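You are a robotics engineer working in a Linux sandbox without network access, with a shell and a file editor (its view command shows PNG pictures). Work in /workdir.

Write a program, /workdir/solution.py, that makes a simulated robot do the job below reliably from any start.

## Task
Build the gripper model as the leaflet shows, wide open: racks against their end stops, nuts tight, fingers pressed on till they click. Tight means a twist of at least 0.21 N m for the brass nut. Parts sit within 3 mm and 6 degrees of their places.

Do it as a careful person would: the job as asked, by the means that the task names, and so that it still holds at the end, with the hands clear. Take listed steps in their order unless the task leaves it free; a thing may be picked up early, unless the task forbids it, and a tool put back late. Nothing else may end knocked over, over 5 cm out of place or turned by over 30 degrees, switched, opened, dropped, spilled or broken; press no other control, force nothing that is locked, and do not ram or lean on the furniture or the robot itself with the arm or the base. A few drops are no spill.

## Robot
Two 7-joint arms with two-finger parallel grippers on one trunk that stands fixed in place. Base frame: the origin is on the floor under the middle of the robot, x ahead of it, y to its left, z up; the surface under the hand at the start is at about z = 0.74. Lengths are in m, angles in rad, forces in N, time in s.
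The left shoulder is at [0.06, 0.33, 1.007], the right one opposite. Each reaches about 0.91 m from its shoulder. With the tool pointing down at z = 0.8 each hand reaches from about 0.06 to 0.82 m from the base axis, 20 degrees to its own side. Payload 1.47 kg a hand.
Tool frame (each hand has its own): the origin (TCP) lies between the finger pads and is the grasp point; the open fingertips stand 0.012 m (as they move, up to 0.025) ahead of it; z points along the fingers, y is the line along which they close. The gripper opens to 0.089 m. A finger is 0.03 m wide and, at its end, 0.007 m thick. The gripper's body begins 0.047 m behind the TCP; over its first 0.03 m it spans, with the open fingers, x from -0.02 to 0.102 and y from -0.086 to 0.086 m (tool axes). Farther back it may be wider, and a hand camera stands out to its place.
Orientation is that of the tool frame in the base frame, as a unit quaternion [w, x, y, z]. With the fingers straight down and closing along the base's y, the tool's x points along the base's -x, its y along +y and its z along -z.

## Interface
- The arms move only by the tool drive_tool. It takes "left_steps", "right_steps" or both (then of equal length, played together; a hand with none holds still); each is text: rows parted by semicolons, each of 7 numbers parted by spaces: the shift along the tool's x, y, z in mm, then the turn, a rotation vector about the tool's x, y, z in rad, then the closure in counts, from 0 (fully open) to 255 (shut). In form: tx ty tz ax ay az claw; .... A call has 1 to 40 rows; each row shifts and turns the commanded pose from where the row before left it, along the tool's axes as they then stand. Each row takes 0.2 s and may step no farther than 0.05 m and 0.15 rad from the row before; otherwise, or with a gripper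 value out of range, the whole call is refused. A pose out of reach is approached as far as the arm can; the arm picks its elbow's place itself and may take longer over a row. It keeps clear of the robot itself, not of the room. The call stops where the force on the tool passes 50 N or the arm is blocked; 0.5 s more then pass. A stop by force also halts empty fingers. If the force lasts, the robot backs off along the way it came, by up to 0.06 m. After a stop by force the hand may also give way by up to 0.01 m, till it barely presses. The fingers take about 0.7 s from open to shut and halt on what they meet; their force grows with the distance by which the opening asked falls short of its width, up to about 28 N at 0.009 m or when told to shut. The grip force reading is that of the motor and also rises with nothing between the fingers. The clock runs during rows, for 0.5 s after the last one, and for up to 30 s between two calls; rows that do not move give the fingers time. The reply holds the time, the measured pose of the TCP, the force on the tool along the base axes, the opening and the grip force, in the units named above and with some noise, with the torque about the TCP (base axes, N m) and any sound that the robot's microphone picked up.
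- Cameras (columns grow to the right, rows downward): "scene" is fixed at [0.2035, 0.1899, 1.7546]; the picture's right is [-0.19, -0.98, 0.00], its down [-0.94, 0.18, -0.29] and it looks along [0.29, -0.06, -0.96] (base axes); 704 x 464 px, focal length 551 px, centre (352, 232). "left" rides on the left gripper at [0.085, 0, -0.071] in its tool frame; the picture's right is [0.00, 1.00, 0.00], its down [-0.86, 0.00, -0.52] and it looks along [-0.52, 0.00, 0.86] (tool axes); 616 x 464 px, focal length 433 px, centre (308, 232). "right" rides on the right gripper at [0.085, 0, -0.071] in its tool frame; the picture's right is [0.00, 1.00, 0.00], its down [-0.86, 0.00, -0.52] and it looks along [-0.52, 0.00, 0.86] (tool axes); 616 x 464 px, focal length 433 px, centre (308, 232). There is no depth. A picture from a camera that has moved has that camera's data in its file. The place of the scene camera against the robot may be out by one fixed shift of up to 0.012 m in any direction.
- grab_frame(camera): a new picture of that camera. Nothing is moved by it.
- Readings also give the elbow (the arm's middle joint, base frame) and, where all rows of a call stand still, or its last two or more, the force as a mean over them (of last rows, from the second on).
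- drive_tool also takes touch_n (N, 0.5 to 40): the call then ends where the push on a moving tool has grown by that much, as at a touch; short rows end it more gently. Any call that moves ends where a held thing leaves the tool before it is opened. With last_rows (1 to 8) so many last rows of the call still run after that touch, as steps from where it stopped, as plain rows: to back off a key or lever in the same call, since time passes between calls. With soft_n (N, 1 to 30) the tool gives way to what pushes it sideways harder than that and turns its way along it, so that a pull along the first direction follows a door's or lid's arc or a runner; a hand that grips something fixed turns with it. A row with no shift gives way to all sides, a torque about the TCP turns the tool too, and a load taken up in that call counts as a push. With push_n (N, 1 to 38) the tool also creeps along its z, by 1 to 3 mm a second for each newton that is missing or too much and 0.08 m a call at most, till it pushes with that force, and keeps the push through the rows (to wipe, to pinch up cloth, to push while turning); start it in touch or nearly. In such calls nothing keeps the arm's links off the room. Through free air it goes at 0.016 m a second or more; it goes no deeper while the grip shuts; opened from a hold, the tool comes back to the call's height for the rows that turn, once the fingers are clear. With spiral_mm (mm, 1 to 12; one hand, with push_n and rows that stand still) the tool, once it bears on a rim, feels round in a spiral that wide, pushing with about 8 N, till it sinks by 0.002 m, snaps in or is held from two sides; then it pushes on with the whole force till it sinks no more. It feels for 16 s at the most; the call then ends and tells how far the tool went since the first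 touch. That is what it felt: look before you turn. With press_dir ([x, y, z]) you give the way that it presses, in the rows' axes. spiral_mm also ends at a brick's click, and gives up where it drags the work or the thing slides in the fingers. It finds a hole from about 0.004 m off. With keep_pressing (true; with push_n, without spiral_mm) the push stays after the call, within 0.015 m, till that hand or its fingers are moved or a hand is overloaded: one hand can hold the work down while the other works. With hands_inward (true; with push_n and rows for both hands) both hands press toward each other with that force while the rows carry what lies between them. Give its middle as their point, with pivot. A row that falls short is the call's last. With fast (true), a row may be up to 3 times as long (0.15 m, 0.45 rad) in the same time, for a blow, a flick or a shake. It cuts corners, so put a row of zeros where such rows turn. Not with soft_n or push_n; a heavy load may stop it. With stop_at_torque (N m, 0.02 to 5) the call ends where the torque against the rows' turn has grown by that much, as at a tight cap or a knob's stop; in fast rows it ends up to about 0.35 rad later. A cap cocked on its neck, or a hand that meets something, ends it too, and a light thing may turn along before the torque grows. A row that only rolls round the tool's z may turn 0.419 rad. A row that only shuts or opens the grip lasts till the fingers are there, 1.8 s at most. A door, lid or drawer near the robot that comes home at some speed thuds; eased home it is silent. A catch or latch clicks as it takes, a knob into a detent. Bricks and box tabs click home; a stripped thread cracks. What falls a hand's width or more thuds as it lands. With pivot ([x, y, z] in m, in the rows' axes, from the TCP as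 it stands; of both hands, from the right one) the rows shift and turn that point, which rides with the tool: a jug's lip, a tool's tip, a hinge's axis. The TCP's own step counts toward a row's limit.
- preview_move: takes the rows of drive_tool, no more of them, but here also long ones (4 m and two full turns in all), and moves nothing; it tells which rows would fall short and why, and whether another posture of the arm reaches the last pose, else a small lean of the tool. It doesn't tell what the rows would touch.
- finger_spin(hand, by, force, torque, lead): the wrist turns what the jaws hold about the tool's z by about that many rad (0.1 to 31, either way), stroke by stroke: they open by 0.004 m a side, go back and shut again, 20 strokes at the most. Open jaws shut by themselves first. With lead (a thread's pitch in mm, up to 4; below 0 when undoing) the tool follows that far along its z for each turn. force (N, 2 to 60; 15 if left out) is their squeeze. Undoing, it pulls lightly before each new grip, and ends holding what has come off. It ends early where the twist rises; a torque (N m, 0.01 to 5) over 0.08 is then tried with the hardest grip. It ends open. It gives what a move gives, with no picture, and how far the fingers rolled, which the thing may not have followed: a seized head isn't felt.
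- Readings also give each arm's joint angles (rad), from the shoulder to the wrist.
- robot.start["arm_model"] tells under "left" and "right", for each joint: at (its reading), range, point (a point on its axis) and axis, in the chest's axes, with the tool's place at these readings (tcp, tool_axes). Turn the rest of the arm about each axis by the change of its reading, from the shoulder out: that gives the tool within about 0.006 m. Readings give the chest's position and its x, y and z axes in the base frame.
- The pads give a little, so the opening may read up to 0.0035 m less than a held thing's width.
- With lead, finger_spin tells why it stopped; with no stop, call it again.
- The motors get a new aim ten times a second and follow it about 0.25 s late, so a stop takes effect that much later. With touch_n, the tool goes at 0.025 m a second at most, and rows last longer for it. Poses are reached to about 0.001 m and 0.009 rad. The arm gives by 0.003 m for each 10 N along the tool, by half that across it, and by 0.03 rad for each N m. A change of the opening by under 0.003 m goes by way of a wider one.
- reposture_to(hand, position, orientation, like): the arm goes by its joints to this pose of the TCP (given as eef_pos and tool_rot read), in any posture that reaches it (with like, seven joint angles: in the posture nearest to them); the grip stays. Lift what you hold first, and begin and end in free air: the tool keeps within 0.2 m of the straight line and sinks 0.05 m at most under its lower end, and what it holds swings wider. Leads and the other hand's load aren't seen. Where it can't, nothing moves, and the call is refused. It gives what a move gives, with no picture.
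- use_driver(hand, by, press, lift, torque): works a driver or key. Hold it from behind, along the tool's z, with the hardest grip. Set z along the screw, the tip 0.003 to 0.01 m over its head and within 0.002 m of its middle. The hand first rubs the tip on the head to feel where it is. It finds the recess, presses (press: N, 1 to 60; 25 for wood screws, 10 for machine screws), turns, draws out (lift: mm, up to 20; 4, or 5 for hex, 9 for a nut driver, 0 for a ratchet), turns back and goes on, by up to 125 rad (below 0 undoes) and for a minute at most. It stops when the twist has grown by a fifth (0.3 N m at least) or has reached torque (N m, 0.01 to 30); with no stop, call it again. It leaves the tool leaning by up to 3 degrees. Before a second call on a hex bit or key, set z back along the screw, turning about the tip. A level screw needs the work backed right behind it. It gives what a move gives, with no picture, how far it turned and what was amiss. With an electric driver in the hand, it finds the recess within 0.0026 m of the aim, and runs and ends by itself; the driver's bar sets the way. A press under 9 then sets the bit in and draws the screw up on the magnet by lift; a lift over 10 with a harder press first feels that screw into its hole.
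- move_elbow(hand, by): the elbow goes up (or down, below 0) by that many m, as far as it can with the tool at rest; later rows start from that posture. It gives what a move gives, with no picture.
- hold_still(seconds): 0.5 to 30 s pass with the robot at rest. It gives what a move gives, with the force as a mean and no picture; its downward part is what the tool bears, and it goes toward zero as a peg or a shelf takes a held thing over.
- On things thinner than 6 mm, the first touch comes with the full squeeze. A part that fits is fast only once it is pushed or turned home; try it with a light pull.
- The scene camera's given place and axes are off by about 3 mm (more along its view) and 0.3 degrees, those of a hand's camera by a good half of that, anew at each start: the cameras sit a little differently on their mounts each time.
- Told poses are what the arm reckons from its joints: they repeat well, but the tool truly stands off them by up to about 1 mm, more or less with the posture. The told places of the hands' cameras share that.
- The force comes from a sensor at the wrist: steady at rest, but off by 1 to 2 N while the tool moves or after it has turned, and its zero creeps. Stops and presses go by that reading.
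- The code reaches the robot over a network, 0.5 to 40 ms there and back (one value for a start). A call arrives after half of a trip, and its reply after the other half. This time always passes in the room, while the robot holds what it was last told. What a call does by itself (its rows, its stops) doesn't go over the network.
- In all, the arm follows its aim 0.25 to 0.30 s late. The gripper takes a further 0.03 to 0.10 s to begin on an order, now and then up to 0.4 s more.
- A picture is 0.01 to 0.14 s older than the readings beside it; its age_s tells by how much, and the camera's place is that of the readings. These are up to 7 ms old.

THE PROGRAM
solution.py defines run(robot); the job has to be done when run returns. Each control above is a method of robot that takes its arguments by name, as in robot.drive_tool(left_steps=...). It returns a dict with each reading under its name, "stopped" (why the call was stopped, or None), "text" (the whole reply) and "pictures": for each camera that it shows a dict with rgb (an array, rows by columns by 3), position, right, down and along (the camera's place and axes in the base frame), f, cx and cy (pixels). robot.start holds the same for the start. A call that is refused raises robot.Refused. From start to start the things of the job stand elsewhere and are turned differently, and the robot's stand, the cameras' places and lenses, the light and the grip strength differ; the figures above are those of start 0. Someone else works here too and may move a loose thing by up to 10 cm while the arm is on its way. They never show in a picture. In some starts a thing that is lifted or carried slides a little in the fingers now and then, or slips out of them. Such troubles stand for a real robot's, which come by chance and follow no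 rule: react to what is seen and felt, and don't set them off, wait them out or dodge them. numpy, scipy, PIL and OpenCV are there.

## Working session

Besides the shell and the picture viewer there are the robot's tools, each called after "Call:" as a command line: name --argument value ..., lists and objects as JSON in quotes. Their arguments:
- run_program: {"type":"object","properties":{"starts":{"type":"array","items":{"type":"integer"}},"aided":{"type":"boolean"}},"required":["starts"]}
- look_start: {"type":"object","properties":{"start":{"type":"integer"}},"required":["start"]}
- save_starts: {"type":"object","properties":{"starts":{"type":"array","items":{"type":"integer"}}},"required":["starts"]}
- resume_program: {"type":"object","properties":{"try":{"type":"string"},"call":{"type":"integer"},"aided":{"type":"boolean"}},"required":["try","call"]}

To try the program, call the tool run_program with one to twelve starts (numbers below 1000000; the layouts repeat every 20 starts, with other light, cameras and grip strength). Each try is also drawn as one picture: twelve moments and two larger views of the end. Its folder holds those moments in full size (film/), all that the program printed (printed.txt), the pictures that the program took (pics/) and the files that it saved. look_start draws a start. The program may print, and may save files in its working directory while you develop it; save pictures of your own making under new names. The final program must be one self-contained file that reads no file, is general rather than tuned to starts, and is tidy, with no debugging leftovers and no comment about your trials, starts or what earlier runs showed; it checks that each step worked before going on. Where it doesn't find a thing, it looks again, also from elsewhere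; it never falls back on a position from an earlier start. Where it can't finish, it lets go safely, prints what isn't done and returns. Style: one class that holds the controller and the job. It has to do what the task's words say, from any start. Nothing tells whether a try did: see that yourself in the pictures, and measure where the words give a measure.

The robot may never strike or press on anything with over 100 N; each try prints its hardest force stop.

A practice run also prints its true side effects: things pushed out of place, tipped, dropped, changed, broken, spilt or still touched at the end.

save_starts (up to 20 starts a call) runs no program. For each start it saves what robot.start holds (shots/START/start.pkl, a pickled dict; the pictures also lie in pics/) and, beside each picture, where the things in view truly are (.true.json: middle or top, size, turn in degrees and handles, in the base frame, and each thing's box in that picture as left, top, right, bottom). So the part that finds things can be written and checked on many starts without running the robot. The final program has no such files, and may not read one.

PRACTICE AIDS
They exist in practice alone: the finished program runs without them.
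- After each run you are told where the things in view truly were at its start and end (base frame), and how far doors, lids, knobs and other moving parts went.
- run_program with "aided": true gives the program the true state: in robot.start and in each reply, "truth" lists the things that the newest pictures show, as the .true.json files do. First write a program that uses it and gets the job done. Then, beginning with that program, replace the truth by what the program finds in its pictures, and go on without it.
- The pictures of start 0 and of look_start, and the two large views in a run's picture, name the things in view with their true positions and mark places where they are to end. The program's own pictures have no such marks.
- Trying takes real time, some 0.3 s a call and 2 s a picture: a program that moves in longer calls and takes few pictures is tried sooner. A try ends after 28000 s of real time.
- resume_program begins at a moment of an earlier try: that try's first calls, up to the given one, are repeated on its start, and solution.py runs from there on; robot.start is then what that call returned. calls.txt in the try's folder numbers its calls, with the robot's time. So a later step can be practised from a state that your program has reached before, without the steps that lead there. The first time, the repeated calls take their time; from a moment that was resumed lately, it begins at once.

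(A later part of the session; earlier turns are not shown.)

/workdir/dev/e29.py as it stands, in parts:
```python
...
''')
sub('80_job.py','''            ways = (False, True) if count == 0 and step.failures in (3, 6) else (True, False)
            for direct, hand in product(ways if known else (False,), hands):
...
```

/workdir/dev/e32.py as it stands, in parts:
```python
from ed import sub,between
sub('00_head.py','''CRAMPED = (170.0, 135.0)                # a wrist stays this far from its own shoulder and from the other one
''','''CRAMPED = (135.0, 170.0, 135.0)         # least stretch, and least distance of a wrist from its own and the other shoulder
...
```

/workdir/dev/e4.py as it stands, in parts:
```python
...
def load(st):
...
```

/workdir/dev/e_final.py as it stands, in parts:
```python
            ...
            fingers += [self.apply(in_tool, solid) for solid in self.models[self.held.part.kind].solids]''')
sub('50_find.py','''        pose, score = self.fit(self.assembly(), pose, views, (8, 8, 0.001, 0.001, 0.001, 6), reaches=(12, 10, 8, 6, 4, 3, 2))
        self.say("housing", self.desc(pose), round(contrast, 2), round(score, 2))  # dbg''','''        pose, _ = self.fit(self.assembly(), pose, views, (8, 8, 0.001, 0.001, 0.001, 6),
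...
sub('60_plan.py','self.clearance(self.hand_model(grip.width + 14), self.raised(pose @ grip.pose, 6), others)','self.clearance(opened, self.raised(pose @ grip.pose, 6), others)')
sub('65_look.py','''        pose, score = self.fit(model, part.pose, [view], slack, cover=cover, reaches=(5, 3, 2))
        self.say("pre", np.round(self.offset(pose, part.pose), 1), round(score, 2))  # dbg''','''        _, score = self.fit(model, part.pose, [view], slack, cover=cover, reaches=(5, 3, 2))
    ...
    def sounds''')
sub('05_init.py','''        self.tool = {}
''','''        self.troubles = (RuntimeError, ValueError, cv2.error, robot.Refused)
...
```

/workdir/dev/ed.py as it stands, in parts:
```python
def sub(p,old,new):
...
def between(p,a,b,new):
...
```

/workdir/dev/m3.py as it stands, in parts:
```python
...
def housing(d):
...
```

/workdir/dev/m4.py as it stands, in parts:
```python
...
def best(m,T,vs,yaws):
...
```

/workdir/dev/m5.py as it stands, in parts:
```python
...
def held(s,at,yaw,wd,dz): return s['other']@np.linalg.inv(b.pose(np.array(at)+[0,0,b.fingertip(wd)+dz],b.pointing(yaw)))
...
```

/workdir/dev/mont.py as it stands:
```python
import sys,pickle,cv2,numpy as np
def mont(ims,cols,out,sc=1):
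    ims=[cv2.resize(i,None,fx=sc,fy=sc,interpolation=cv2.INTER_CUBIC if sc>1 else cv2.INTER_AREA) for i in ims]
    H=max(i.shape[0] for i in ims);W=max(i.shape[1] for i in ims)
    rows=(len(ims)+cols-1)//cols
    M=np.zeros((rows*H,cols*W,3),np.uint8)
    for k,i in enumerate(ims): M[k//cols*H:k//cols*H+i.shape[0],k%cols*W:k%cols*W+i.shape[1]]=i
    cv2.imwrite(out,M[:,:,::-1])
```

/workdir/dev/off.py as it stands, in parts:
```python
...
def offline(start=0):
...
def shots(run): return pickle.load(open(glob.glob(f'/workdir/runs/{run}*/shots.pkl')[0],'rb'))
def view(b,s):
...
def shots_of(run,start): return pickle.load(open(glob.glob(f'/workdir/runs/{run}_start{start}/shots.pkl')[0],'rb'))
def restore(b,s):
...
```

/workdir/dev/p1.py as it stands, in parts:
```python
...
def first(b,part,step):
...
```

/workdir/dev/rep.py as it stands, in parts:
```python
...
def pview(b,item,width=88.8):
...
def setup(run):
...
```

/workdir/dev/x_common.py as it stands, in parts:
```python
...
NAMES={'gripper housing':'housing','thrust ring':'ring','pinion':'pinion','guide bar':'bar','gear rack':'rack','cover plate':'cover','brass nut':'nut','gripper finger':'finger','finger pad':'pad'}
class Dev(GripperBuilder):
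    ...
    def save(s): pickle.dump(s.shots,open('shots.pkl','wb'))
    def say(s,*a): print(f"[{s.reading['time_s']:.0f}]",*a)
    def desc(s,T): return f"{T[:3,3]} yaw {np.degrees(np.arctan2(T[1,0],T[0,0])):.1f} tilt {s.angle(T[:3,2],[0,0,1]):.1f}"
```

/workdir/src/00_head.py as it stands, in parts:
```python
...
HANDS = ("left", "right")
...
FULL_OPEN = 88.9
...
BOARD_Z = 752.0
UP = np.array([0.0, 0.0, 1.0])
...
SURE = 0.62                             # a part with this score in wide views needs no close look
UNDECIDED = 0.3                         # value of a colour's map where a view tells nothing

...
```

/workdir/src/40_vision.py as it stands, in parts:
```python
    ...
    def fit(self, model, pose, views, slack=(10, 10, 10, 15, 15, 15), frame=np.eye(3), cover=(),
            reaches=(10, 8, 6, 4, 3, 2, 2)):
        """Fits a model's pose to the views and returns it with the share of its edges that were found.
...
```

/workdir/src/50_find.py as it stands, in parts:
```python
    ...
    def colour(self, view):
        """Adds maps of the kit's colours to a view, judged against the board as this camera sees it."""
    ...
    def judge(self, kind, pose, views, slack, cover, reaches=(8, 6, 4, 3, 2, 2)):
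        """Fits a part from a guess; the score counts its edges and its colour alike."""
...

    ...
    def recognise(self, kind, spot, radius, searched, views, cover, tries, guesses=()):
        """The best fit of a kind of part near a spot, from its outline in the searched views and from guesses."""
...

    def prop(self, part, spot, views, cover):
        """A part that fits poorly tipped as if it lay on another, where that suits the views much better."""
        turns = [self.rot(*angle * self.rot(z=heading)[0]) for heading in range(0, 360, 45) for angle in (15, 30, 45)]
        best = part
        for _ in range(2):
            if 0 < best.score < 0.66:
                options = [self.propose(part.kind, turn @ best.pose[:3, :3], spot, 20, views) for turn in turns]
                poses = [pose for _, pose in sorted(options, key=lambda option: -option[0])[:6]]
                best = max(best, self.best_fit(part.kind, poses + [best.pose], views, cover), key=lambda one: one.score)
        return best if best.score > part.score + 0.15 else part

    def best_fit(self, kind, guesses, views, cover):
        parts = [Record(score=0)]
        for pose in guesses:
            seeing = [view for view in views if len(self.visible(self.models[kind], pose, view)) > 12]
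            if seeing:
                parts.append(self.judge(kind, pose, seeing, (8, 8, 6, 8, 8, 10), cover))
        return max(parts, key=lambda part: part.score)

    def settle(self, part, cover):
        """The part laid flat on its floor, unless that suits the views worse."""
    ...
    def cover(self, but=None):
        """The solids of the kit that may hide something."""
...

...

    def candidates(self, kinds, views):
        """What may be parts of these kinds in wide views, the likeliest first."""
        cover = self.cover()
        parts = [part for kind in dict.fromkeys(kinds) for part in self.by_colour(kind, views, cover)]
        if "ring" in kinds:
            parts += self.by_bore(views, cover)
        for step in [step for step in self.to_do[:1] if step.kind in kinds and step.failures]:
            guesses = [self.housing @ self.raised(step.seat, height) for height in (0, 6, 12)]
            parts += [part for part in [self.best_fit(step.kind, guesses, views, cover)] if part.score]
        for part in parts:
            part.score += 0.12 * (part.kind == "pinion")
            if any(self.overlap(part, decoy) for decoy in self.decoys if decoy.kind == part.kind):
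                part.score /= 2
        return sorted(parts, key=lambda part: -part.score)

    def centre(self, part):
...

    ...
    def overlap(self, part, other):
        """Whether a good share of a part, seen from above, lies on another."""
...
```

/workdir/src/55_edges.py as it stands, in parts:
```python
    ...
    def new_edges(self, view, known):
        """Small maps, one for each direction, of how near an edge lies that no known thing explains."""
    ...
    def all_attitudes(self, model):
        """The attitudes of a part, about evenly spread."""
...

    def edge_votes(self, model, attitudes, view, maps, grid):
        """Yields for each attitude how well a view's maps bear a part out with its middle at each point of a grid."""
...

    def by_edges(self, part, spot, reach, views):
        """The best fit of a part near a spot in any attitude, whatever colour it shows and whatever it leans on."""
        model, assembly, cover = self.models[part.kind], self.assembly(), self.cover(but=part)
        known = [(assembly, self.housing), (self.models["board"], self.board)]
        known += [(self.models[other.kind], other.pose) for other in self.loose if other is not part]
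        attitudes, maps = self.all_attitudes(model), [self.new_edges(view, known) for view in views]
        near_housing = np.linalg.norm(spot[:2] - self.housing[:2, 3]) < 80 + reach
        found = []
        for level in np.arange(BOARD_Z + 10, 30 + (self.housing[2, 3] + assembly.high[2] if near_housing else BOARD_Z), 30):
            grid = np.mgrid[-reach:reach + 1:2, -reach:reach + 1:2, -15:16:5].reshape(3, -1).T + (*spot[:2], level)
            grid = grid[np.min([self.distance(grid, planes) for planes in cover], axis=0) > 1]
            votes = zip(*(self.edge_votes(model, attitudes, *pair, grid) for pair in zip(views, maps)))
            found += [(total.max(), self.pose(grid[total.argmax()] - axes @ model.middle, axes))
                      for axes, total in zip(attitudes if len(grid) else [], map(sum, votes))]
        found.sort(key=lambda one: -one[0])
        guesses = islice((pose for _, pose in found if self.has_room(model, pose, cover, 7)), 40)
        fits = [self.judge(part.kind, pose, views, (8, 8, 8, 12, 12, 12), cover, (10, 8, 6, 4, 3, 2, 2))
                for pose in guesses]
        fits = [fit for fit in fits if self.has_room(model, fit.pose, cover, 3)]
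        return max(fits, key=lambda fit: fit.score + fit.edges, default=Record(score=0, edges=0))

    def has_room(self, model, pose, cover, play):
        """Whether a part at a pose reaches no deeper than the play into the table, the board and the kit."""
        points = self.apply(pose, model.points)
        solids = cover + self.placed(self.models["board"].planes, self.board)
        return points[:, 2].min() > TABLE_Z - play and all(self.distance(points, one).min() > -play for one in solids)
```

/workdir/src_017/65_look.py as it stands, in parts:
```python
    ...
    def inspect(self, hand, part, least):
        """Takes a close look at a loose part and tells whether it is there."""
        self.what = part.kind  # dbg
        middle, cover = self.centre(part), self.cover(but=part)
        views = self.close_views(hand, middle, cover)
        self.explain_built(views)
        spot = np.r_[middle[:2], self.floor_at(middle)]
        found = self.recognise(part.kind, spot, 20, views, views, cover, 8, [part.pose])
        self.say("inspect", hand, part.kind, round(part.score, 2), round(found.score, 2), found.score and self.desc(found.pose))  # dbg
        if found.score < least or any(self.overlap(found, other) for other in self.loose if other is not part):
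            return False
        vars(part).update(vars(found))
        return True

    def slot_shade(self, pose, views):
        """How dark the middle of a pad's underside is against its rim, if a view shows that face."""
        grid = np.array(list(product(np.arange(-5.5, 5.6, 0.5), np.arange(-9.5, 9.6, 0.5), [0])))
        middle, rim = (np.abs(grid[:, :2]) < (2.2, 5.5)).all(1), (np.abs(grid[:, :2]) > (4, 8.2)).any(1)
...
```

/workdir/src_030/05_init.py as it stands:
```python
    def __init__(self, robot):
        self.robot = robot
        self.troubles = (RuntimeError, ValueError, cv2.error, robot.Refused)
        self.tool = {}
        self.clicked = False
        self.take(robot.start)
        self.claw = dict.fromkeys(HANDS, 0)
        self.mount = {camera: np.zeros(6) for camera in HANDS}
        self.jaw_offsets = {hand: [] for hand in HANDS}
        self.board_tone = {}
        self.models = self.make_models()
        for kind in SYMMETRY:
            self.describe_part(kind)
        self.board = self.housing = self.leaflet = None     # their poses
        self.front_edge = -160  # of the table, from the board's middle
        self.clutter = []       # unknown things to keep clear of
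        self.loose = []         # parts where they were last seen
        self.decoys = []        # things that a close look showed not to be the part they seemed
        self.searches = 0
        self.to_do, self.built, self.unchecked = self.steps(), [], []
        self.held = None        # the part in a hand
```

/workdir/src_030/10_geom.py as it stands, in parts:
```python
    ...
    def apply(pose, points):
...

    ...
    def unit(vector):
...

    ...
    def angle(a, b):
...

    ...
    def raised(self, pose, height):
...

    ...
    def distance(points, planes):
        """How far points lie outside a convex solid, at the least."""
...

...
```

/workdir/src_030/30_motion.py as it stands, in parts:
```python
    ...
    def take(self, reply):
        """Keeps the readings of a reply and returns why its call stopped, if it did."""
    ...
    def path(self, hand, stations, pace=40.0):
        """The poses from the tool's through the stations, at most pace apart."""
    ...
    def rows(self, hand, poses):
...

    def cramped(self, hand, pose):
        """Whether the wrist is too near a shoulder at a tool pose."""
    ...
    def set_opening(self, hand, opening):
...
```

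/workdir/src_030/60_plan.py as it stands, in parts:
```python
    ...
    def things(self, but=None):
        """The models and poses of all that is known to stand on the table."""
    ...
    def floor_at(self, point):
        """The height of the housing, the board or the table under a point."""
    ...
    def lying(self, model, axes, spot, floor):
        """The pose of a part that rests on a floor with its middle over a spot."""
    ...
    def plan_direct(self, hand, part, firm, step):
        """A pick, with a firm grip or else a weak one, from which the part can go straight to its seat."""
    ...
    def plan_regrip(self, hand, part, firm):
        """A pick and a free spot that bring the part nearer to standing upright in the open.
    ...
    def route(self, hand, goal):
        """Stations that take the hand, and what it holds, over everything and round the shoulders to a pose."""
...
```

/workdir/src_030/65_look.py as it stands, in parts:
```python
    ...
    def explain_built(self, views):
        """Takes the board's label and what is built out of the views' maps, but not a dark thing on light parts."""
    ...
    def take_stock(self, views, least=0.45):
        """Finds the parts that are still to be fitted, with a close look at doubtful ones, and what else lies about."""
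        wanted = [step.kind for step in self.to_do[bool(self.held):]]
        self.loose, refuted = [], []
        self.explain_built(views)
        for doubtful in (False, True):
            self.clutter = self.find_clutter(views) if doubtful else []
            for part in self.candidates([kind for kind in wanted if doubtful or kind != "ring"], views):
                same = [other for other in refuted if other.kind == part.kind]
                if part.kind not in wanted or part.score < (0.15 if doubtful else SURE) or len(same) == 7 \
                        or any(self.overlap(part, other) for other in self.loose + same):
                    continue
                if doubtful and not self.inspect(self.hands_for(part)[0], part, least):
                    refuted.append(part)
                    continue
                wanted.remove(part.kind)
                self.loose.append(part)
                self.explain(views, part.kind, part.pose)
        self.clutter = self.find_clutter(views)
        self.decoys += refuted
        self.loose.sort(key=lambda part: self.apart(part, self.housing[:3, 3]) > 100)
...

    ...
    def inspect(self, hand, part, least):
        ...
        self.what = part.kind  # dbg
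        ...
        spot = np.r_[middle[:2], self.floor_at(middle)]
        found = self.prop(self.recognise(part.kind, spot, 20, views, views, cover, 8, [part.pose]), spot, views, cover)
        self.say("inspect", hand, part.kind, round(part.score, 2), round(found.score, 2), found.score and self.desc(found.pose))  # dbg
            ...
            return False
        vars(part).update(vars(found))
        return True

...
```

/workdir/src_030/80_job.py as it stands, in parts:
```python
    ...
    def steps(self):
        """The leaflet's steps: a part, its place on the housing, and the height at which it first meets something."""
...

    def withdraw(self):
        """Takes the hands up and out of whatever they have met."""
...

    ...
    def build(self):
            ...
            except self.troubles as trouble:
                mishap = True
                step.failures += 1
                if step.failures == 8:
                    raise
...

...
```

```bash
cd /workdir/dev && cat > /tmp/r3b.sh <<'E'
cd /workdir/dev && sed -e 's/by_edges(part,spot,24,cl)/by_edges(part,spot,60,cl)/' -e 's/if f.score>=0.66: continue/if f.score>=0.5: continue/' r3.py > r3b.py && timeout 560 python3 r3b.py 029_start101 029_start102 022_start62 022_start64 022_start72 022_start81 023_start66 023_start69 023_start75 023_start76 025_start71 025_start74 025_start77 025_start79 017_start60 017_start61 017_start67 017_start68 017_start78 > /tmp/r3.txt 2>&1
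E
bash /tmp/r3b.sh; sort -k3,3 -s /tmp/r3.txt | cut -c5- | sed 's/start//' | tail -50
```

```text
60  69 bar    rest 0.50 e0.69 d 0.8 | prop 0.50 d 0.8 | edges 0.16 e0.23 d71.5 | 4s 
81 107 cover  rest 0.40 e0.27 d13.9 | prop 0.86 d 1.1 | edges 0.86 e0.78 d 1.1 | 4s PROP
81 125 cover  rest 0.11 e0.10 d99.0 | prop 0.11 d99.0 | edges 0.09 e0.18 d99.0 | 8s 
101  81 nut    rest 0.32 e0.09 d99.0 | prop 0.32 d99.0 | edges 0.41 e0.26 d99.0 | 2s 
101  83 nut    rest 0.34 e0.17 d99.0 | prop 0.34 d99.0 | edges 0.38 e0.25 d99.0 | 2s 
102 166 nut    rest 0.38 e0.18 d99.0 | prop 0.38 d99.0 | edges 0.38 e0.23 d99.0 | 2s 
102 168 nut    rest 0.35 e0.16 d99.0 | prop 0.35 d99.0 | edges 0.41 e0.27 d99.0 | 2s 
81  54 nut    rest 0.36 e0.13 d99.0 | prop 0.36 d99.0 | edges 0.34 e0.16 d99.0 | 2s 
81  56 nut    rest 0.36 e0.14 d99.0 | prop 0.36 d99.0 | edges 0.38 e0.26 d99.0 | 2s 
71  98 nut    rest 0.34 e0.15 d99.0 | prop 0.34 d99.0 | edges 0.31 e0.16 d99.0 | 2s 
71 100 nut    rest 0.37 e0.16 d99.0 | prop 0.37 d99.0 | edges 0.30 e0.14 d99.0 | 2s 
77 102 nut    rest 0.36 e0.13 d99.0 | prop 0.36 d99.0 | edges 0.31 e0.18 d99.0 | 2s 
77 106 nut    rest 0.38 e0.17 d99.0 | prop 0.38 d99.0 | edges 0.45 e0.29 d99.0 | 2s 
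78  65 nut    rest 0.33 e0.17 d99.0 | prop 0.33 d99.0 | edges 0.28 e0.15 d99.0 | 2s 
78  67 nut    rest 0.38 e0.19 d99.0 | prop 0.38 d99.0 | edges 0.42 e0.28 d99.0 | 2s 
101 246 pad    rest 0.47 e0.31 d 5.7 | prop 0.47 d 5.7 | edges 0.59 e0.41 d 1.1 | 5s 
101 248 pad    rest 0.10 e0.14 d68.4 | prop 0.10 d68.4 | edges 0.53 e0.47 d 5.2 | 5s 
101 250 pad    rest 0.10 e0.11 d52.0 | prop 0.10 d52.0 | edges 0.68 e0.56 d 0.7 | 5s 
81 109 pad    rest 0.27 e0.14 d 9.5 | prop 0.27 d 9.5 | edges 0.34 e0.32 d 3.8 | 5s 
61 127 pad    rest 0.32 e0.18 d22.8 | prop 0.32 d22.8 | edges 0.22 e0.32 d68.8 | 4s 
61 146 pad    rest 0.33 e0.21 d13.3 | prop 0.33 d13.3 | edges 0.21 e0.37 d61.0 | 4s 
61 167 pad    rest 0.29 e0.23 d17.5 | prop 0.47 d18.7 | edges 0.14 e0.23 d65.2 | 4s PROP
102 189 rack   rest 0.15 e0.10 d99.0 | prop 0.15 d99.0 | edges 0.13 e0.24 d99.0 | 9s 
102 191 rack   rest 0.11 e0.15 d42.3 | prop 0.11 d42.3 | edges 0.20 e0.24 d 1.5 | 25s 
102 213 rack   rest 0.16 e0.18 d41.2 | prop 0.16 d41.2 | edges 0.48 e0.66 d 1.7 | 24s 
76  50 rack   rest 0.49 e0.57 d 1.0 | prop 0.49 d 1.0 | edges 0.49 e0.57 d 1.1 | 10s 
74  56 rack   rest 0.49 e0.58 d 1.1 | prop 0.49 d 1.1 | edges 0.49 e0.59 d 1.1 | 10s 
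64  22 ring   rest 0.43 e0.43 d 1.4 | prop 0.62 d 0.7 | edges 0.62 e0.76 d 0.7 | 2s PROP
68  20 ring   rest 0.06 e0.04 d99.0 | prop 0.06 d99.0 | edges 0.20 e0.32 d99.0 | 1s 
```

```bash
cd /workdir/dev && cat > r4.py <<'E'
from off import *
import time
ims=[]
for run,k in [('017_start61',127),('017_start61',146),('017_start61',167),('022_start81',109),('029_start101',248),('017_start60',69)]:
    S=pickle.load(open(f'/workdir/runs/{run}/shots.pkl','rb')); b=offline(); pair=S[k:k+2]; s=pair[0]; kind=s['tag'].split()[1]
    restore(b,s); b.board_tone=dict(pair[1]['tone']); cl=[b.colour(view(b,x)) for x in pair]
    A=sum(np.eye(3)-np.outer(v.told[:3,2],v.told[:3,2]) for v in cl); r=sum((np.eye(3)-np.outer(v.told[:3,2],v.told[:3,2]))@v.told[:3,3] for v in cl)
    mid=np.linalg.solve(A,r)
    print(run,k,mid,[(p.kind,b.centre(p).round()) for p in b.loose if p.kind==kind],[t['centre'] for t in s['truth'] if NAMES.get(t['name'])==kind],[t.kind for t in b.built])
    for v in cl: ims.append((255*(v.rgb[110:350,170:450]/255.)**.6).astype(np.uint8))
mont(ims,4,'/tmp/m.png',1.3)
E
python3 r4.py
```

```text
017_start61 127 [488.94  25.71 863.77] [('pad', array([272., -50., 763.]))] [[0.487, 0.025, 0.869], [0.272, -0.05, 0.763]] ['ring', 'pinion', 'bar', 'bar', 'rack', 'rack', 'cover', 'nut', 'nut', 'finger', 'finger']
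017_start61 146 [487.41  26.04 880.86] [] [[0.49, 0.022, 0.869], [0.299, -0.47, 1.046]] ['ring', 'pinion', 'bar', 'bar', 'rack', 'rack', 'cover', 'nut', 'nut', 'finger', 'finger']
017_start61 167 [497.41 -35.44 870.01] [] [[0.497, -0.035, 0.869], [0.504, -0.033, 0.934]] ['ring', 'pinion', 'bar', 'bar', 'rack', 'rack', 'cover', 'nut', 'nut', 'finger', 'finger']
022_start81 109 [366.13 107.57 760.55] [('pad', array([273., -49., 763.]))] [[0.363, 0.104, 0.767], [0.272, -0.05, 0.763]] ['ring', 'pinion', 'bar', 'bar', 'rack', 'rack']
029_start101 248 [433.08 103.49 806.27] [('pad', array([272., -50., 763.]))] [[0.472, 0.051, 0.833], [0.272, -0.05, 0.763]] ['ring', 'pinion', 'bar', 'bar', 'rack', 'rack', 'cover', 'nut', 'nut', 'finger', 'finger']
017_start60 69 [423.55 219.85 805.89] [('bar', array([424., 220., 807.]))] [[0.424, 0.221, 0.807], [0.394, 0.097, 0.805]] ['ring', 'pinion', 'bar']
```

View /tmp/m.png

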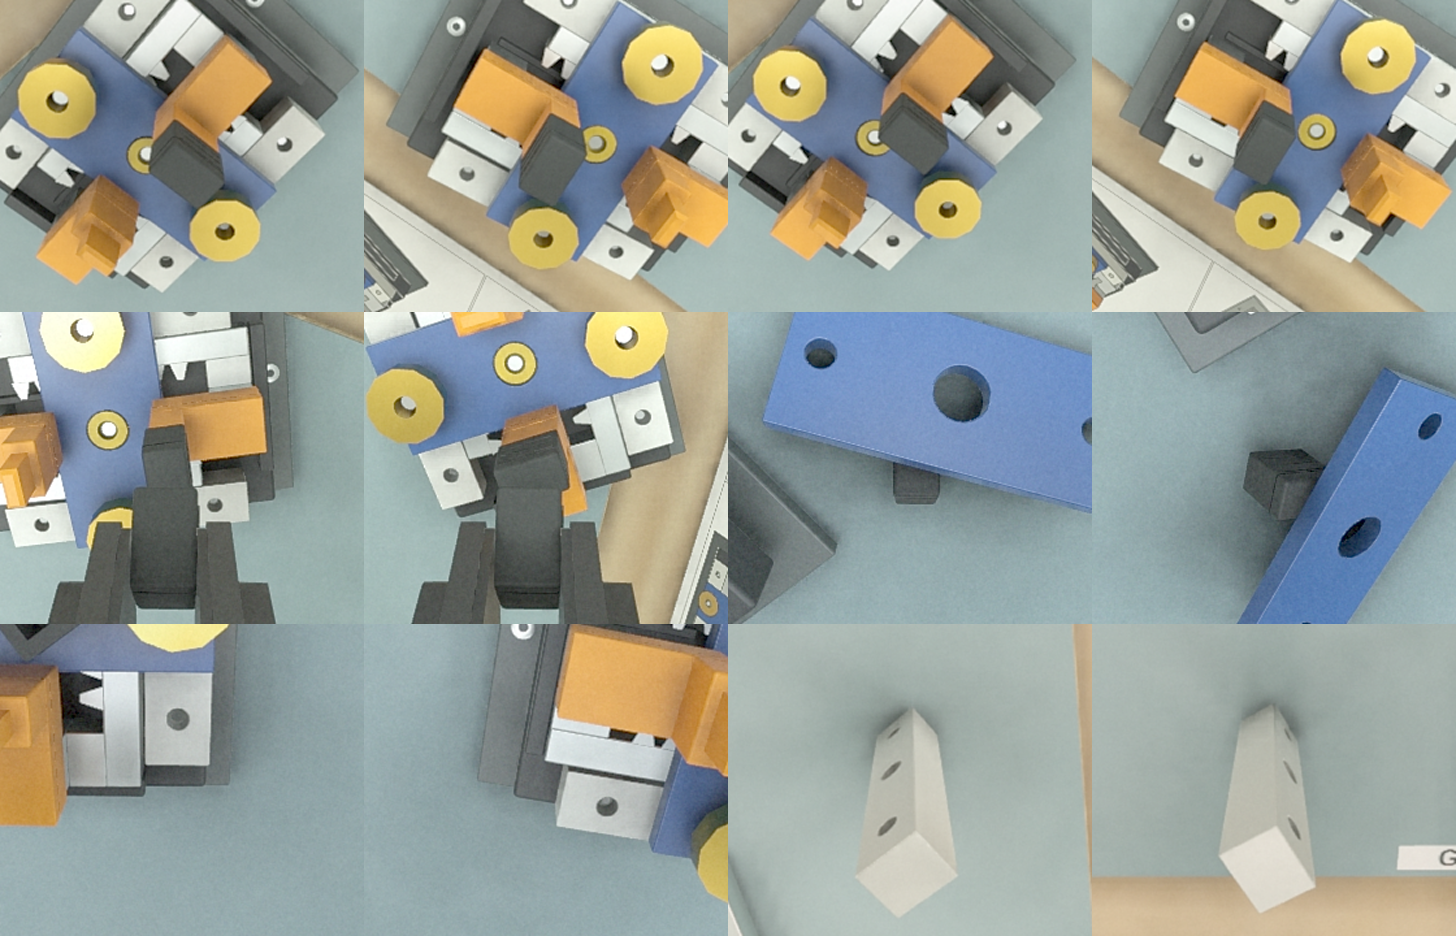

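```bash
cd /workdir/dev && python3 - <<'E'
from ed import *
between('55_edges.py','    def by_edges(','    def has_room(','''    def edge_guesses(self, part, spot, views, cover):
        """Poses of a part round a spot, one for each attitude and level, those first that suit the edges best."""
        model, assembly = self.models[part.kind], self.assembly()
        known = [(assembly, self.housing), (self.models["board"], self.board)]
        known += [(self.models[other.kind], other.pose) for other in self.loose if other is not part]
        attitudes, maps = self.all_attitudes(model), [self.new_edges(view, known) for view in views]
        beside = np.linalg.norm(spot[:2] - self.housing[:2, 3]) < 140
        guesses = []
        for level in np.arange(BOARD_Z + 10, 30 + (self.housing[2, 3] + assembly.high[2] if beside else BOARD_Z), 30):
            grid = np.mgrid[-60:61:2, -60:61:2, -15:16:5].reshape(3, -1).T + (*spot[:2], level)
            grid = grid[np.min([self.distance(grid, planes) for planes in cover], axis=0) > 1]
            votes = zip(*(self.edge_votes(model, attitudes, *pair, grid) for pair in zip(views, maps)))
            guesses += [(total.max(), self.pose(grid[total.argmax()] - axes @ model.middle, axes))
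                        for axes, total in zip(attitudes if len(grid) else [], map(sum, votes))]
        return [pose for _, pose in sorted(guesses, key=lambda guess: -guess[0])]

    def by_edges(self, part, spot, views, cover):
        """The best fit of a part near a spot in any attitude, whatever colour it shows and whatever it leans on."""
        model, fits = self.models[part.kind], []
        poses = self.edge_guesses(part, spot, views, cover)
        for count in (80, 12, 4):
            fits += [self.judge(part.kind, pose, views, (8, 8, 8, 12, 12, 12), cover, (12, 10, 8, 6, 4, 3, 2, 2))
                     for pose in islice((pose for pose in poses if self.has_room(model, pose, cover, 7)), count)]
            fits.sort(key=lambda fit: -fit.score - fit.edges)
            poses = [fit.pose for fit in fits]
        return next((self.settle(fit, cover) for fit in fits if self.has_room(model, fit.pose, cover, 3)), NOTHING)

''')
between('50_find.py','    def prop(','    def best_fit(','')
sub('50_find.py','parts = [Record(score=0)]','parts = [NOTHING]')
sub('00_head.py','''UNDECIDED = 0.3 ''','''NOTHING = Record(score=0, edges=0)      # the fit of a part that is not there
UNDECIDED = 0.3 ''')
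between('65_look.py','''        found = self.prop(''','''        vars(part).update''','''        found = self.recognise(part.kind, spot, 20, views, views, cover, 8, [part.pose])
        if found.score < SURE:
            other = self.by_edges(part, spot, views, cover)
            self.say("by edges", np.round([found.score, found.edges, other.score, other.edges], 2))  # dbg
            found = other if other.score + other.edges > found.score + found.edges + 0.18 else found
        self.say("inspect", hand, part.kind, round(part.score, 2), round(found.score, 2), round(found.edges, 2), found.score and self.desc(found.pose))  # dbg
        if max(found.score, found.edges - 0.03) < least \\
                or any(self.overlap(found, other) for other in self.loose if other is not part):
            return False
''')
sub('50_find.py','''        for part in parts:
            part.score += 0.12''','''        if self.lost and self.lost.kind in kinds:
            for x, y in ((0, 0), *product((-60, 60), repeat=2)):
                spot = self.lost.at + (x, y, 0)
                pose = self.lying(self.models[self.lost.kind], np.eye(3), spot, self.floor_at(spot))
                parts.append(Record(kind=self.lost.kind, pose=pose, score=0.35))
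        for part in parts:
            part.score += 0.12''')
sub('05_init.py','''        self.searches = 0
''','''        self.lost = None        # the kind of part and the place of the last mishap
        self.searches = 0
''')
sub('80_job.py','''                mishap = True
''','''                mishap = True
                self.lost = Record(kind=step.kind, at=min(self.tool.values(), key=lambda tool: tool[2, 3])[:3, 3])
''')
E
cat > r2.py <<'E'
from rep import *
import time,multiprocessing as mp
def case(i):
    if i<2:
        b,P,vs=setup('030_start106'); b.built=b.to_do[:5]; b.to_do=b.to_do[5:]
        cl=[b.colour(pview(b,P[n])) for n in (335,338)]; spot=[(420,170,752),(380,200,752)][i]; kind='rack'
    else:
        S=shots_of('029',102); k=[191,191,213,191][i-2]; pair=S[k:k+2]; b=offline(); restore(b,pair[0]); b.loose=[p for p in b.loose if p.kind!='rack']
        cl=[b.colour(view(b,s)) for s in pair]; spot=[(436,62,798),(470,41,798),(467,76,798),(411,15,798)][i-2]; kind='rack'
    b.explain_built(cl); t=time.time(); part=Record(kind=kind); cover=b.cover()
    f=b.by_edges(part,np.array(spot,float),cl,cover)
    print(i,round(time.time()-t),round(f.score,2),round(f.edges,2),b.centre(f),b.desc(f.pose),flush=True)
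    f.kind=kind; b.loose.append(f); b.reaches=lambda h,st: not any(b.cramped(h,p) for p in st)
    b.to_do=b.steps()[5:]
    if i in(0,2):
      for firm,direct,hand in product((True,False),(True,False),HANDS):
        plan=b.plan_direct(hand,f,firm,b.to_do[0]) if direct else b.plan_regrip(hand,f,firm)
        print('   ',firm,direct,hand,plan and (plan.grip.width,plan.play,round(plan.grip.cost,1),round(b.angle(plan.tool[:3,2],-UP)),b.desc(plan.goal)))
with mp.Pool(2) as P: P.map(case,range(6),1)
E
python3 r2.py | grep -v '^\[0\]'
```

```text
0 12 0.43 0.52 [409.26 155.14 766.24] [440.84 182.87 783.46] yaw -138.7 tilt 147.0
1 12 0.42 0.51 [409.24 155.23 766.22] [440.85 182.9  783.49] yaw -138.6 tilt 146.6
    True True left None
    True True right None
    True False left (18, 16, np.float64(4.6), 14, '[434.31 186.6  784.7 ] yaw 120.0 tilt 90.0')
    True False right (18, 16, np.float64(4.6), 6, '[ 448.47 -249.16  784.7 ] yaw 140.0 tilt 90.0')
    False True left None
    False True right None
    False False left (18, 16, np.float64(4.6), 14, '[434.31 186.6  784.7 ] yaw 120.0 tilt 90.0')
    False False right (18, 16, np.float64(4.6), 6, '[ 448.47 -249.16  784.7 ] yaw 140.0 tilt 90.0')
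3 26 0.41 0.64 [451.57  26.11 838.03] [476.72  61.01 823.47] yaw -104.5 tilt 15.3
2 27 0.41 0.64 [451.57  26.1  838.03] [476.72  61.01 823.47] yaw -104.5 tilt 15.3
4 24 0.48 0.66 [451.71  25.75 838.05] [476.85  60.66 823.47] yaw -104.5 tilt 15.1
    True True left (18, 16, np.float64(4.7), 15, '[477.07 101.65 797.95] yaw -90.1 tilt 0.4')
    True True right (18, 16, np.float64(4.7), 15, '[477.07 101.65 797.95] yaw -90.1 tilt 0.4')
    True False left (18, 16, np.float64(4.4), 1, '[460.29 205.4  752.  ] yaw 160.0 tilt 0.0')
    True False right (18, 16, np.float64(4.4), 1, '[ 462.71 -184.81  752.  ] yaw 140.0 tilt 0.0')
    False True left None
    False True right None
    False False left (18, 16, np.float64(4.4), 1, '[460.29 205.4  752.  ] yaw 160.0 tilt 0.0')
    False False right (18, 16, np.float64(4.4), 1, '[ 462.71 -184.81  752.  ] yaw 140.0 tilt 0.0')
5 25 0.41 0.64 [451.57  26.1  838.02] [476.72  61.01 823.46] yaw -104.5 tilt 15.3
```

```bash
cd /workdir/dev && python3 - <<'E'
from ed import *
between('50_find.py','''        for step in [step for step in self.to_do[:1]''','''        for part in parts:
            part.score += 0.12''','''        for step in [step for step in self.to_do[:1] if step.kind in kinds and step.failures]:
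            guesses = [self.housing @ self.raised(step.seat, height) for height in (0, 6, 12)]
            parts += [part for part in [self.best_fit(step.kind, guesses, views, cover)] if part.score]
        parts += hunches
''')
sub('50_find.py','''    def candidates(self, kinds, views):
        """What may be parts of these kinds in wide views, the likeliest first."""''','''    def hunches(self):
        """Where else to look for parts: where they were last seen, and round the place of the last mishap."""
        parts = [Record(kind=part.kind, pose=part.pose, score=0.5) for part in self.loose]
        for shift in [(0, 0, 0), *product((-60, 60), (-60, 60), [0])] if self.lost else []:
            spot = self.lost.at + shift
            pose = self.lying(self.models[self.lost.kind], np.eye(3), spot, self.floor_at(spot))
            parts.append(Record(kind=self.lost.kind, pose=pose, score=0.35))
        return parts

    def candidates(self, kinds, views, hunches):
        """What may be parts of these kinds in wide views, along with the hunches, the likeliest first."""''')
sub('65_look.py','''        self.loose, refuted = [], []
''','''        hunches, self.loose, refuted = self.hunches(), [], []
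''')
sub('65_look.py','''            for part in self.candidates([kind for kind in wanted if doubtful or kind != "ring"], views):
''','''            kinds = [kind for kind in wanted if doubtful or kind != "ring"]
            for part in self.candidates(kinds, views, hunches * doubtful):
''')
E
cat > x_loop.py <<'E'
class Looper(Dev):
    """dev only: goes on from a half-built state and lets parts go on purpose"""
    def travel(s,hand,goal):
        step=s.to_do[0] if s.to_do else None
        if s.held and s.held.hand==hand and step and np.linalg.norm((goal-s.housing)[:2,3])<90 and s.left.get(id(step),0)>0:
            s.left[id(step)]-=1
            poses=s.path(hand,s.route(hand,goal)); k=int(s.rng.integers(2,max(3,min(len(poses)-3,18))))
            a=s.rows(hand,poses[:k+1])[hand+'_steps']; w=s.held.width
            s.claw[hand]=int(255*(1-(w+12)/FULL_OPEN)); b=s.rows(hand,poses[k:k+3])[hand+'_steps']
            s.take(s.robot.drive_tool(**{hand+'_steps':a+'; '+b})); s.set_opening(hand,0)
            s.say('INJECT drop',s.held.part.kind,k,len(poses),s.apply(np.linalg.inv(s.housing),s.tool[hand][:3,3]).round())
            step.failures=0
            raise RuntimeError('injected drop')
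        super().travel(hand,goal)
    def set_up(s):
        if LOST:
            s.lost=Record(kind=LOST,at=min(s.tool.values(),key=lambda t:t[2,3])[:3,3]); s.say('lost at',s.lost.at)
        super().set_up()
def run(robot):
    b=Looper(robot); b.rng=np.random.default_rng(SEED)
    b.built,b.to_do=b.to_do[:BUILT],b.to_do[BUILT:]
    b.left={id(st):DROPS.get(st.kind,0) for st in b.to_do}
    try: b.run()
    finally: b.save()
BUILT=5; LOST='rack'; SEED=1; DROPS=dict(rack=5,cover=2,nut=1,finger=2,pad=2)
E
cd .. && python3 dev/final.py && sed -n 225,256p runs/030_start106/calls.txt | tr '\n' ';'; cat dev/build.py; python3 dev/build.py dev/x_common.py dev/x_loop.py; sed -n '/def calibrate/,$p' src/40_vision.py
```

```text
attrs never read set()
undefined self attrs set()
1915 lines
225 358.4 s drive_tool;226 358.4 s grab_frame;227 358.4 s preview_move;228 360.8 s drive_tool;229 360.8 s grab_frame;230 360.9 s preview_move;231 362.6 s drive_tool;232 362.6 s grab_frame;233 362.7 s preview_move;234 365.0 s drive_tool;235 365.1 s grab_frame;236 367.6 s drive_tool;237 367.6 s preview_move;238 371.2 s drive_tool;239 372.5 s drive_tool;240 372.6 s grab_frame;241 372.6 s preview_move;242 374.9 s drive_tool;243 375.0 s grab_frame;244 375.0 s preview_move;245 376.8 s drive_tool;246 376.8 s grab_frame;247 376.9 s preview_move;248 379.2 s drive_tool;249 379.2 s grab_frame;250 396.4 s drive_tool;251 396.5 s preview_move;252 400.0 s drive_tool;253 400.0 s grab_frame;254 400.2 s preview_move;255 404.4 s drive_tool;256 404.4 s grab_frame;import sys,glob
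src=''.join(open(f).read() for f in sorted(glob.glob('/workdir/src/[0-9]*.py')))
for f in sys.argv[1:]: src+='\n'+open(f).read()
open('/workdir/solution.py','w').write(src)
compile(src,'solution.py','exec')
    def calibrate(self, hand, views):
        """Fits the housing's place on the board together with the mount of the camera that sees it."""
        model, pose = self.models["housing"], self.housing
        prior = 1 / np.array([100, 100, 1e-3, 1, 1, 1, 2, 2, 2, 0.004, 0.004, 0.004]) ** 2
        for reach in (18, 14, 10, 8, 6, 4, 3, 2, 2, 2):
            normal, right = np.diag(prior), -prior * np.r_[np.zeros(6), self.mount[hand]]
            for view in views:
                match = self.match_edges(model, pose, view, self.visible(model, pose, view), reach)
                slopes = np.hstack([match.by_part, match.by_camera])
                normal += slopes.T @ (slopes * match.weights[:, None])
                right += slopes.T @ (match.weights * match.misses)
            step = np.linalg.solve(normal, right)
            pose = self.nudged(pose, step[:6])
            pose[2, 3] += BOARD_Z - self.apply(pose, self.loft(0, (-46, 70, 55)))[:, 2].max()
            self.mount[hand] += step[6:]
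            for view in views:
                self.remount(view)
        self.housing = pose
        self.say("calibrated", hand, self.desc(pose), self.mount[hand] * (1, 1, 1, 57, 57, 57), [round(float(self.fit(model, pose, [v], (.001,) * 6, reaches=(2,))[1]), 2) for v in views])  # dbg
```

```bash
cd /workdir && sed -n 186,226p runs/030_start106/calls.txt | tr '\n' ';'
```

```text
186 294.1 s grab_frame;187 296.6 s preview_move;188 297.8 s drive_tool;189 300.9 s drive_tool;190 301.0 s grab_frame;191 303.4 s drive_tool;192 304.5 s drive_tool;193 306.7 s drive_tool;194 307.8 s drive_tool;195 311.6 s drive_tool;196 311.6 s grab_frame;197 312.9 s drive_tool;198 312.9 s grab_frame;199 314.2 s drive_tool;200 317.1 s drive_tool;201 318.6 s drive_tool;202 319.6 s drive_tool;203 321.3 s drive_tool;204 321.4 s grab_frame;205 325.7 s drive_tool;206 325.7 s preview_move;207 328.4 s drive_tool;208 329.8 s drive_tool;209 329.8 s grab_frame;210 330.0 s preview_move;211 334.2 s drive_tool;212 334.2 s grab_frame;213 336.8 s preview_move;214 338.0 s drive_tool;215 343.1 s drive_tool;216 343.1 s grab_frame;217 345.8 s drive_tool;218 346.7 s drive_tool;219 348.9 s drive_tool;220 350.0 s drive_tool;221 352.7 s drive_tool;222 354.7 s drive_tool;223 354.7 s preview_move;224 357.1 s drive_tool;225 358.4 s drive_tool;226 358.4 s grab_frame;
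```

Call:
resume_program --try "030_start106" --call 221 --aided true

```text
start 106: the program ran to its end; ended at 359 s after 1 calls; force stops 0; side effects: none; picture: runs/031_start106/film.png
truly, at the start (base frame, m): gripper housing middle [0.423, 0.028, 0.791], turned -94.0 degrees; thrust ring middle [0.42, 0.18, 0.756], turned -16.0 degrees; pinion middle [0.297, -0.234, 0.76], turned 129.0 degrees; cover plate middle [0.304, 0.244, 0.756], turned -178.0 degrees; guide bar middle [0.522, 0.277, 0.76], turned 70.0 degrees; gear rack middle [0.438, 0.26, 0.77], turned -88.0 degrees; finger pad middle [0.486, 0.155, 0.763], turned -152.0 degrees; guide bar middle [0.262, -0.106, 0.76], turned 156.0 degrees; gear rack middle [0.461, -0.132, 0.77], turned 165.0 degrees; finger pad middle [0.238, 0.076, 0.751], turned -30.0 degrees; brass nut middle [0.285, 0.334, 0.759], turned 14.0 degrees; gripper finger middle [0.368, 0.388, 0.772], turned -102.0 degrees; brass nut middle [0.228, -0.227, 0.747], turned -138.0 degrees; gripper finger middle [0.361, -0.26, 0.777], turned 177.0 degrees; gripper kit board middle [0.4, 0.05, 0.746], turned -90.0 degrees; yellow plug middle [0.477, 0.427, 0.746], turned -11.0 degrees
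truly, at the end (base frame, m): gripper housing middle [0.423, 0.028, 0.791], turned -94.0 degrees; thrust ring middle [0.423, 0.028, 0.802], turned -46.0 degrees; pinion middle [0.423, 0.028, 0.814], turned 146.0 degrees; cover plate middle [0.304, 0.244, 0.756], turned -178.0 degrees; guide bar middle [0.467, 0.025, 0.806], turned 86.0 degrees; gear rack middle [0.41, 0.155, 0.768], turned -138.0 degrees; finger pad middle [0.486, 0.155, 0.763], turned -153.0 degrees; guide bar middle [0.379, 0.031, 0.806], turned 86.0 degrees; gear rack middle [0.433, 0.014, 0.816], turned 86.0 degrees; finger pad middle [0.238, 0.076, 0.751], turned -30.0 degrees; brass nut middle [0.285, 0.334, 0.759], turned 14.0 degrees; gripper finger middle [0.368, 0.389, 0.772], turned -101.0 degrees; brass nut middle [0.228, -0.227, 0.747], turned -138.0 degrees; gripper finger middle [0.361, -0.26, 0.777], turned 177.0 degrees; gripper kit board middle [0.4, 0.05, 0.746], turned -90.0 degrees; gripper leaflet middle [0.693, 0.044, 0.873], turned -93.0 degrees
[353] lost at [428.2  81.3 892.3]
Stopped: matmul: Input operand 0 does not have enough dimensions (has 0, gufunc core with signature (n?,k),(k,m?)->(n?,m?) requires 1). Not done: rack, cover, nut, nut, finger, finger, pad, pad.
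The hands could not be cleared.
```

```bash
cd /workdir/dev && python3 - <<'E'
from ed import *
sub('80_job.py','''                self.lost = Record(kind=step.kind, at=min(self.tool.values(), key=lambda tool: tool[2, 3])[:3, 3])
''','''                self.lost = Record(kind=step.kind, at=self.place_of_mishap())
''')
sub('80_job.py','''    def withdraw(self):''','''    def place_of_mishap(self):
        """Where the lower hand is, or a little back along its way if it was carrying a part."""
        at = min(self.tool.values(), key=lambda tool: tool[2, 3])[:3, 3]
        back = (self.centre(self.held.part) - at) * (1, 1, 0) if self.held else np.zeros(3)
        return at + self.unit(back) * min(np.linalg.norm(back), 45)

    def withdraw(self):''')
s=open('x_loop.py').read()
s=s.replace('''    def set_up(s):''','''    def things(s,but=None):
        return super().things(but) if s.housing is not None else []
    def set_up(s):''').replace("at=min(s.tool.values(),key=lambda t:t[2,3])[:3,3])","at=min(s.tool.values(),key=lambda t:t[2,3])[:3,3]+(0,45,0))")
open('x_loop.py','w').write(s)
E
cd .. && python3 dev/final.py && python3 dev/build.py dev/x_common.py dev/x_loop.py
```

```text
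attrs never read set()
undefined self attrs set()
1921 lines
```

Call:
resume_program --try "030_start106" --call 221 --aided true

```text
start 106: the program ran to its end; ended at 2171 s after 864 calls; force stops 0; side effects: none; picture: runs/032_start106/film.png
truly, at the start (base frame, m): gripper housing middle [0.423, 0.028, 0.791], turned -94.0 degrees; thrust ring middle [0.42, 0.18, 0.756], turned -16.0 degrees; pinion middle [0.297, -0.234, 0.76], turned 129.0 degrees; cover plate middle [0.304, 0.244, 0.756], turned -178.0 degrees; guide bar middle [0.522, 0.277, 0.76], turned 70.0 degrees; gear rack middle [0.438, 0.26, 0.77], turned -88.0 degrees; finger pad middle [0.486, 0.155, 0.763], turned -152.0 degrees; guide bar middle [0.262, -0.106, 0.76], turned 156.0 degrees; gear rack middle [0.461, -0.132, 0.77], turned 165.0 degrees; finger pad middle [0.238, 0.076, 0.751], turned -30.0 degrees; brass nut middle [0.285, 0.334, 0.759], turned 14.0 degrees; gripper finger middle [0.368, 0.388, 0.772], turned -102.0 degrees; brass nut middle [0.228, -0.227, 0.747], turned -138.0 degrees; gripper finger middle [0.361, -0.26, 0.777], turned 177.0 degrees; gripper kit board middle [0.4, 0.05, 0.746], turned -90.0 degrees; yellow plug middle [0.477, 0.427, 0.746], turned -11.0 degrees
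truly, at the end (base frame, m): gripper housing middle [0.423, 0.028, 0.791], turned -94.0 degrees; pinion middle [0.423, 0.028, 0.814], turned 146.0 degrees; cover plate middle [0.304, 0.244, 0.756], turned -178.0 degrees; guide bar middle [0.467, 0.025, 0.806], turned 86.0 degrees; gear rack middle [0.522, 0.183, 0.763], turned 25.0 degrees; finger pad middle [0.509, 0.166, 0.759], turned -159.0 degrees; guide bar middle [0.379, 0.031, 0.806], turned 86.0 degrees; gear rack middle [0.433, 0.014, 0.816], turned 86.0 degrees; finger pad middle [0.238, 0.076, 0.751], turned -30.0 degrees; brass nut middle [0.285, 0.334, 0.759], turned 14.0 degrees; gripper finger middle [0.368, 0.389, 0.772], turned -101.0 degrees; brass nut middle [0.228, -0.227, 0.747], turned -138.0 degrees; gripper finger middle [0.361, -0.26, 0.777], turned 177.0 degrees; yellow plug middle [0.477, 0.427, 0.746], turned -11.0 degrees; yellow lead middle [0.495, 0.545, 0.742]; yellow plug middle [0.512, 0.427, 0.746], turned -42.0 degrees
hing on their way to the rack.
[1862] housing [422.62  28.01 798.  ] yaw 85.8 tilt 0.0 0.81 0.33
[1892] inspect left finger 0.57 0.77 0.69 [368.04 379.49 747.31] yaw -101.8 tilt 21.7
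[1903] inspect left pad 0.57 0.69 0.54 [237.71  75.72 739.55] yaw 149.5 tilt 0.0
[1911] inspect left nut 0.55 0.77 0.73 [284.8  333.95 751.27] yaw 13.0 tilt 0.0
[1918] by edges [0.33 0.54 0.33 0.54]
[1918] inspect left rack 0.5 0.33 0.54 [484.66 167.55 782.85] yaw 24.7 tilt 144.8
[1918] stock [('nut', 0.69), ('cover', 0.69), ('finger', 0.67), ('finger', 0.77), ('pad', 0.69), ('nut', 0.77), ('rack', 0.33)] missing ['pad']
[1943] by edges [0.34 0.55 0.34 0.55]
[1943] inspect left rack 0.33 0.34 0.55 [484.6  167.61 782.75] yaw 24.7 tilt 144.8
[1943] regrip left [-0.   -2.5  25.33] 18 16 lean 5 to [386.68 233.81 784.7 ] yaw 20.0 tilt 90.0
[1966] pre [0.6 0.1] 0.62
[1969] met [ 0.56 -0.19 -5.82] [-0.9 -0.4  1.4] [0.04, -0.04, 0.01] []
[1971] met [-0.52 -0.47 -5.92] [-0.6 -0.2  1.9] [0.0, 0.03, 0.01] []
Trying again: the fingers met something on their way to the rack.
[1998] housing [423.36  28.29 798.  ] yaw 86.3 tilt 0.0 0.85 0.39
[2034] inspect left finger 0.62 0.77 0.68 [368.02 379.31 746.83] yaw -101.9 tilt 21.7
[2045] inspect left pad 0.59 0.71 0.57 [237.61  75.78 739.6 ] yaw 149.4 tilt 0.0
[2053] inspect left nut 0.57 0.78 0.74 [284.63 334.24 750.95] yaw 13.0 tilt 0.0
[2060] by edges [0.34 0.56 0.34 0.56]
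[2060] inspect left rack 0.5 0.34 0.56 [484.63 167.65 782.8 ] yaw 24.7 tilt 144.8
[2090] by edges [0.17 0.19 0.11 0.21]
[2090] inspect right pad 0.23 0.17 0.19 [372.51 -36.26 791.44] yaw 85.8 tilt 18.3
[2102] by edges [0.13 0.21 0.27 0.45]
[2102] inspect right pad 0.23 0.27 0.45 [419.52 -20.05 838.87] yaw -93.9 tilt 51.8
[2121] by edges [0.16 0.23 0.18 0.41]
[2121] inspect left pad 0.21 0.18 0.41 [361.49  38.65 781.05] yaw -4.7 tilt 165.4
[2121] stock [('cover', 0.68), ('nut', 0.67), ('finger', 0.67), ('finger', 0.77), ('pad', 0.71), ('nut', 0.78), ('rack', 0.34)] missing ['pad']
[2133] by edges [0.35 0.57 0.35 0.57]
[2133] inspect left rack 0.34 0.35 0.57 [484.57 167.76 782.9 ] yaw 24.6 tilt 144.8
[2155] regrip left [-0.   -2.5  25.33] 18 16 lean 5 to [386.68 233.81 784.7 ] yaw 20.0 tilt 90.0
[2160] pre [1.  0.1] 0.53
[2162] met [ 0.44 -0.03 -5.92] [-0.8 -0.7  1.3] [0.09, -0.05, 0.0] []
[2164] met [ 0.1   0.39 -5.45] [-0.1  0.4  1.4] [0.02, 0.05, 0.01] []
Stopped: the fingers met something on their way to the rack. Not done: rack, cover, nut, nut, finger, finger, pad, pad.
```

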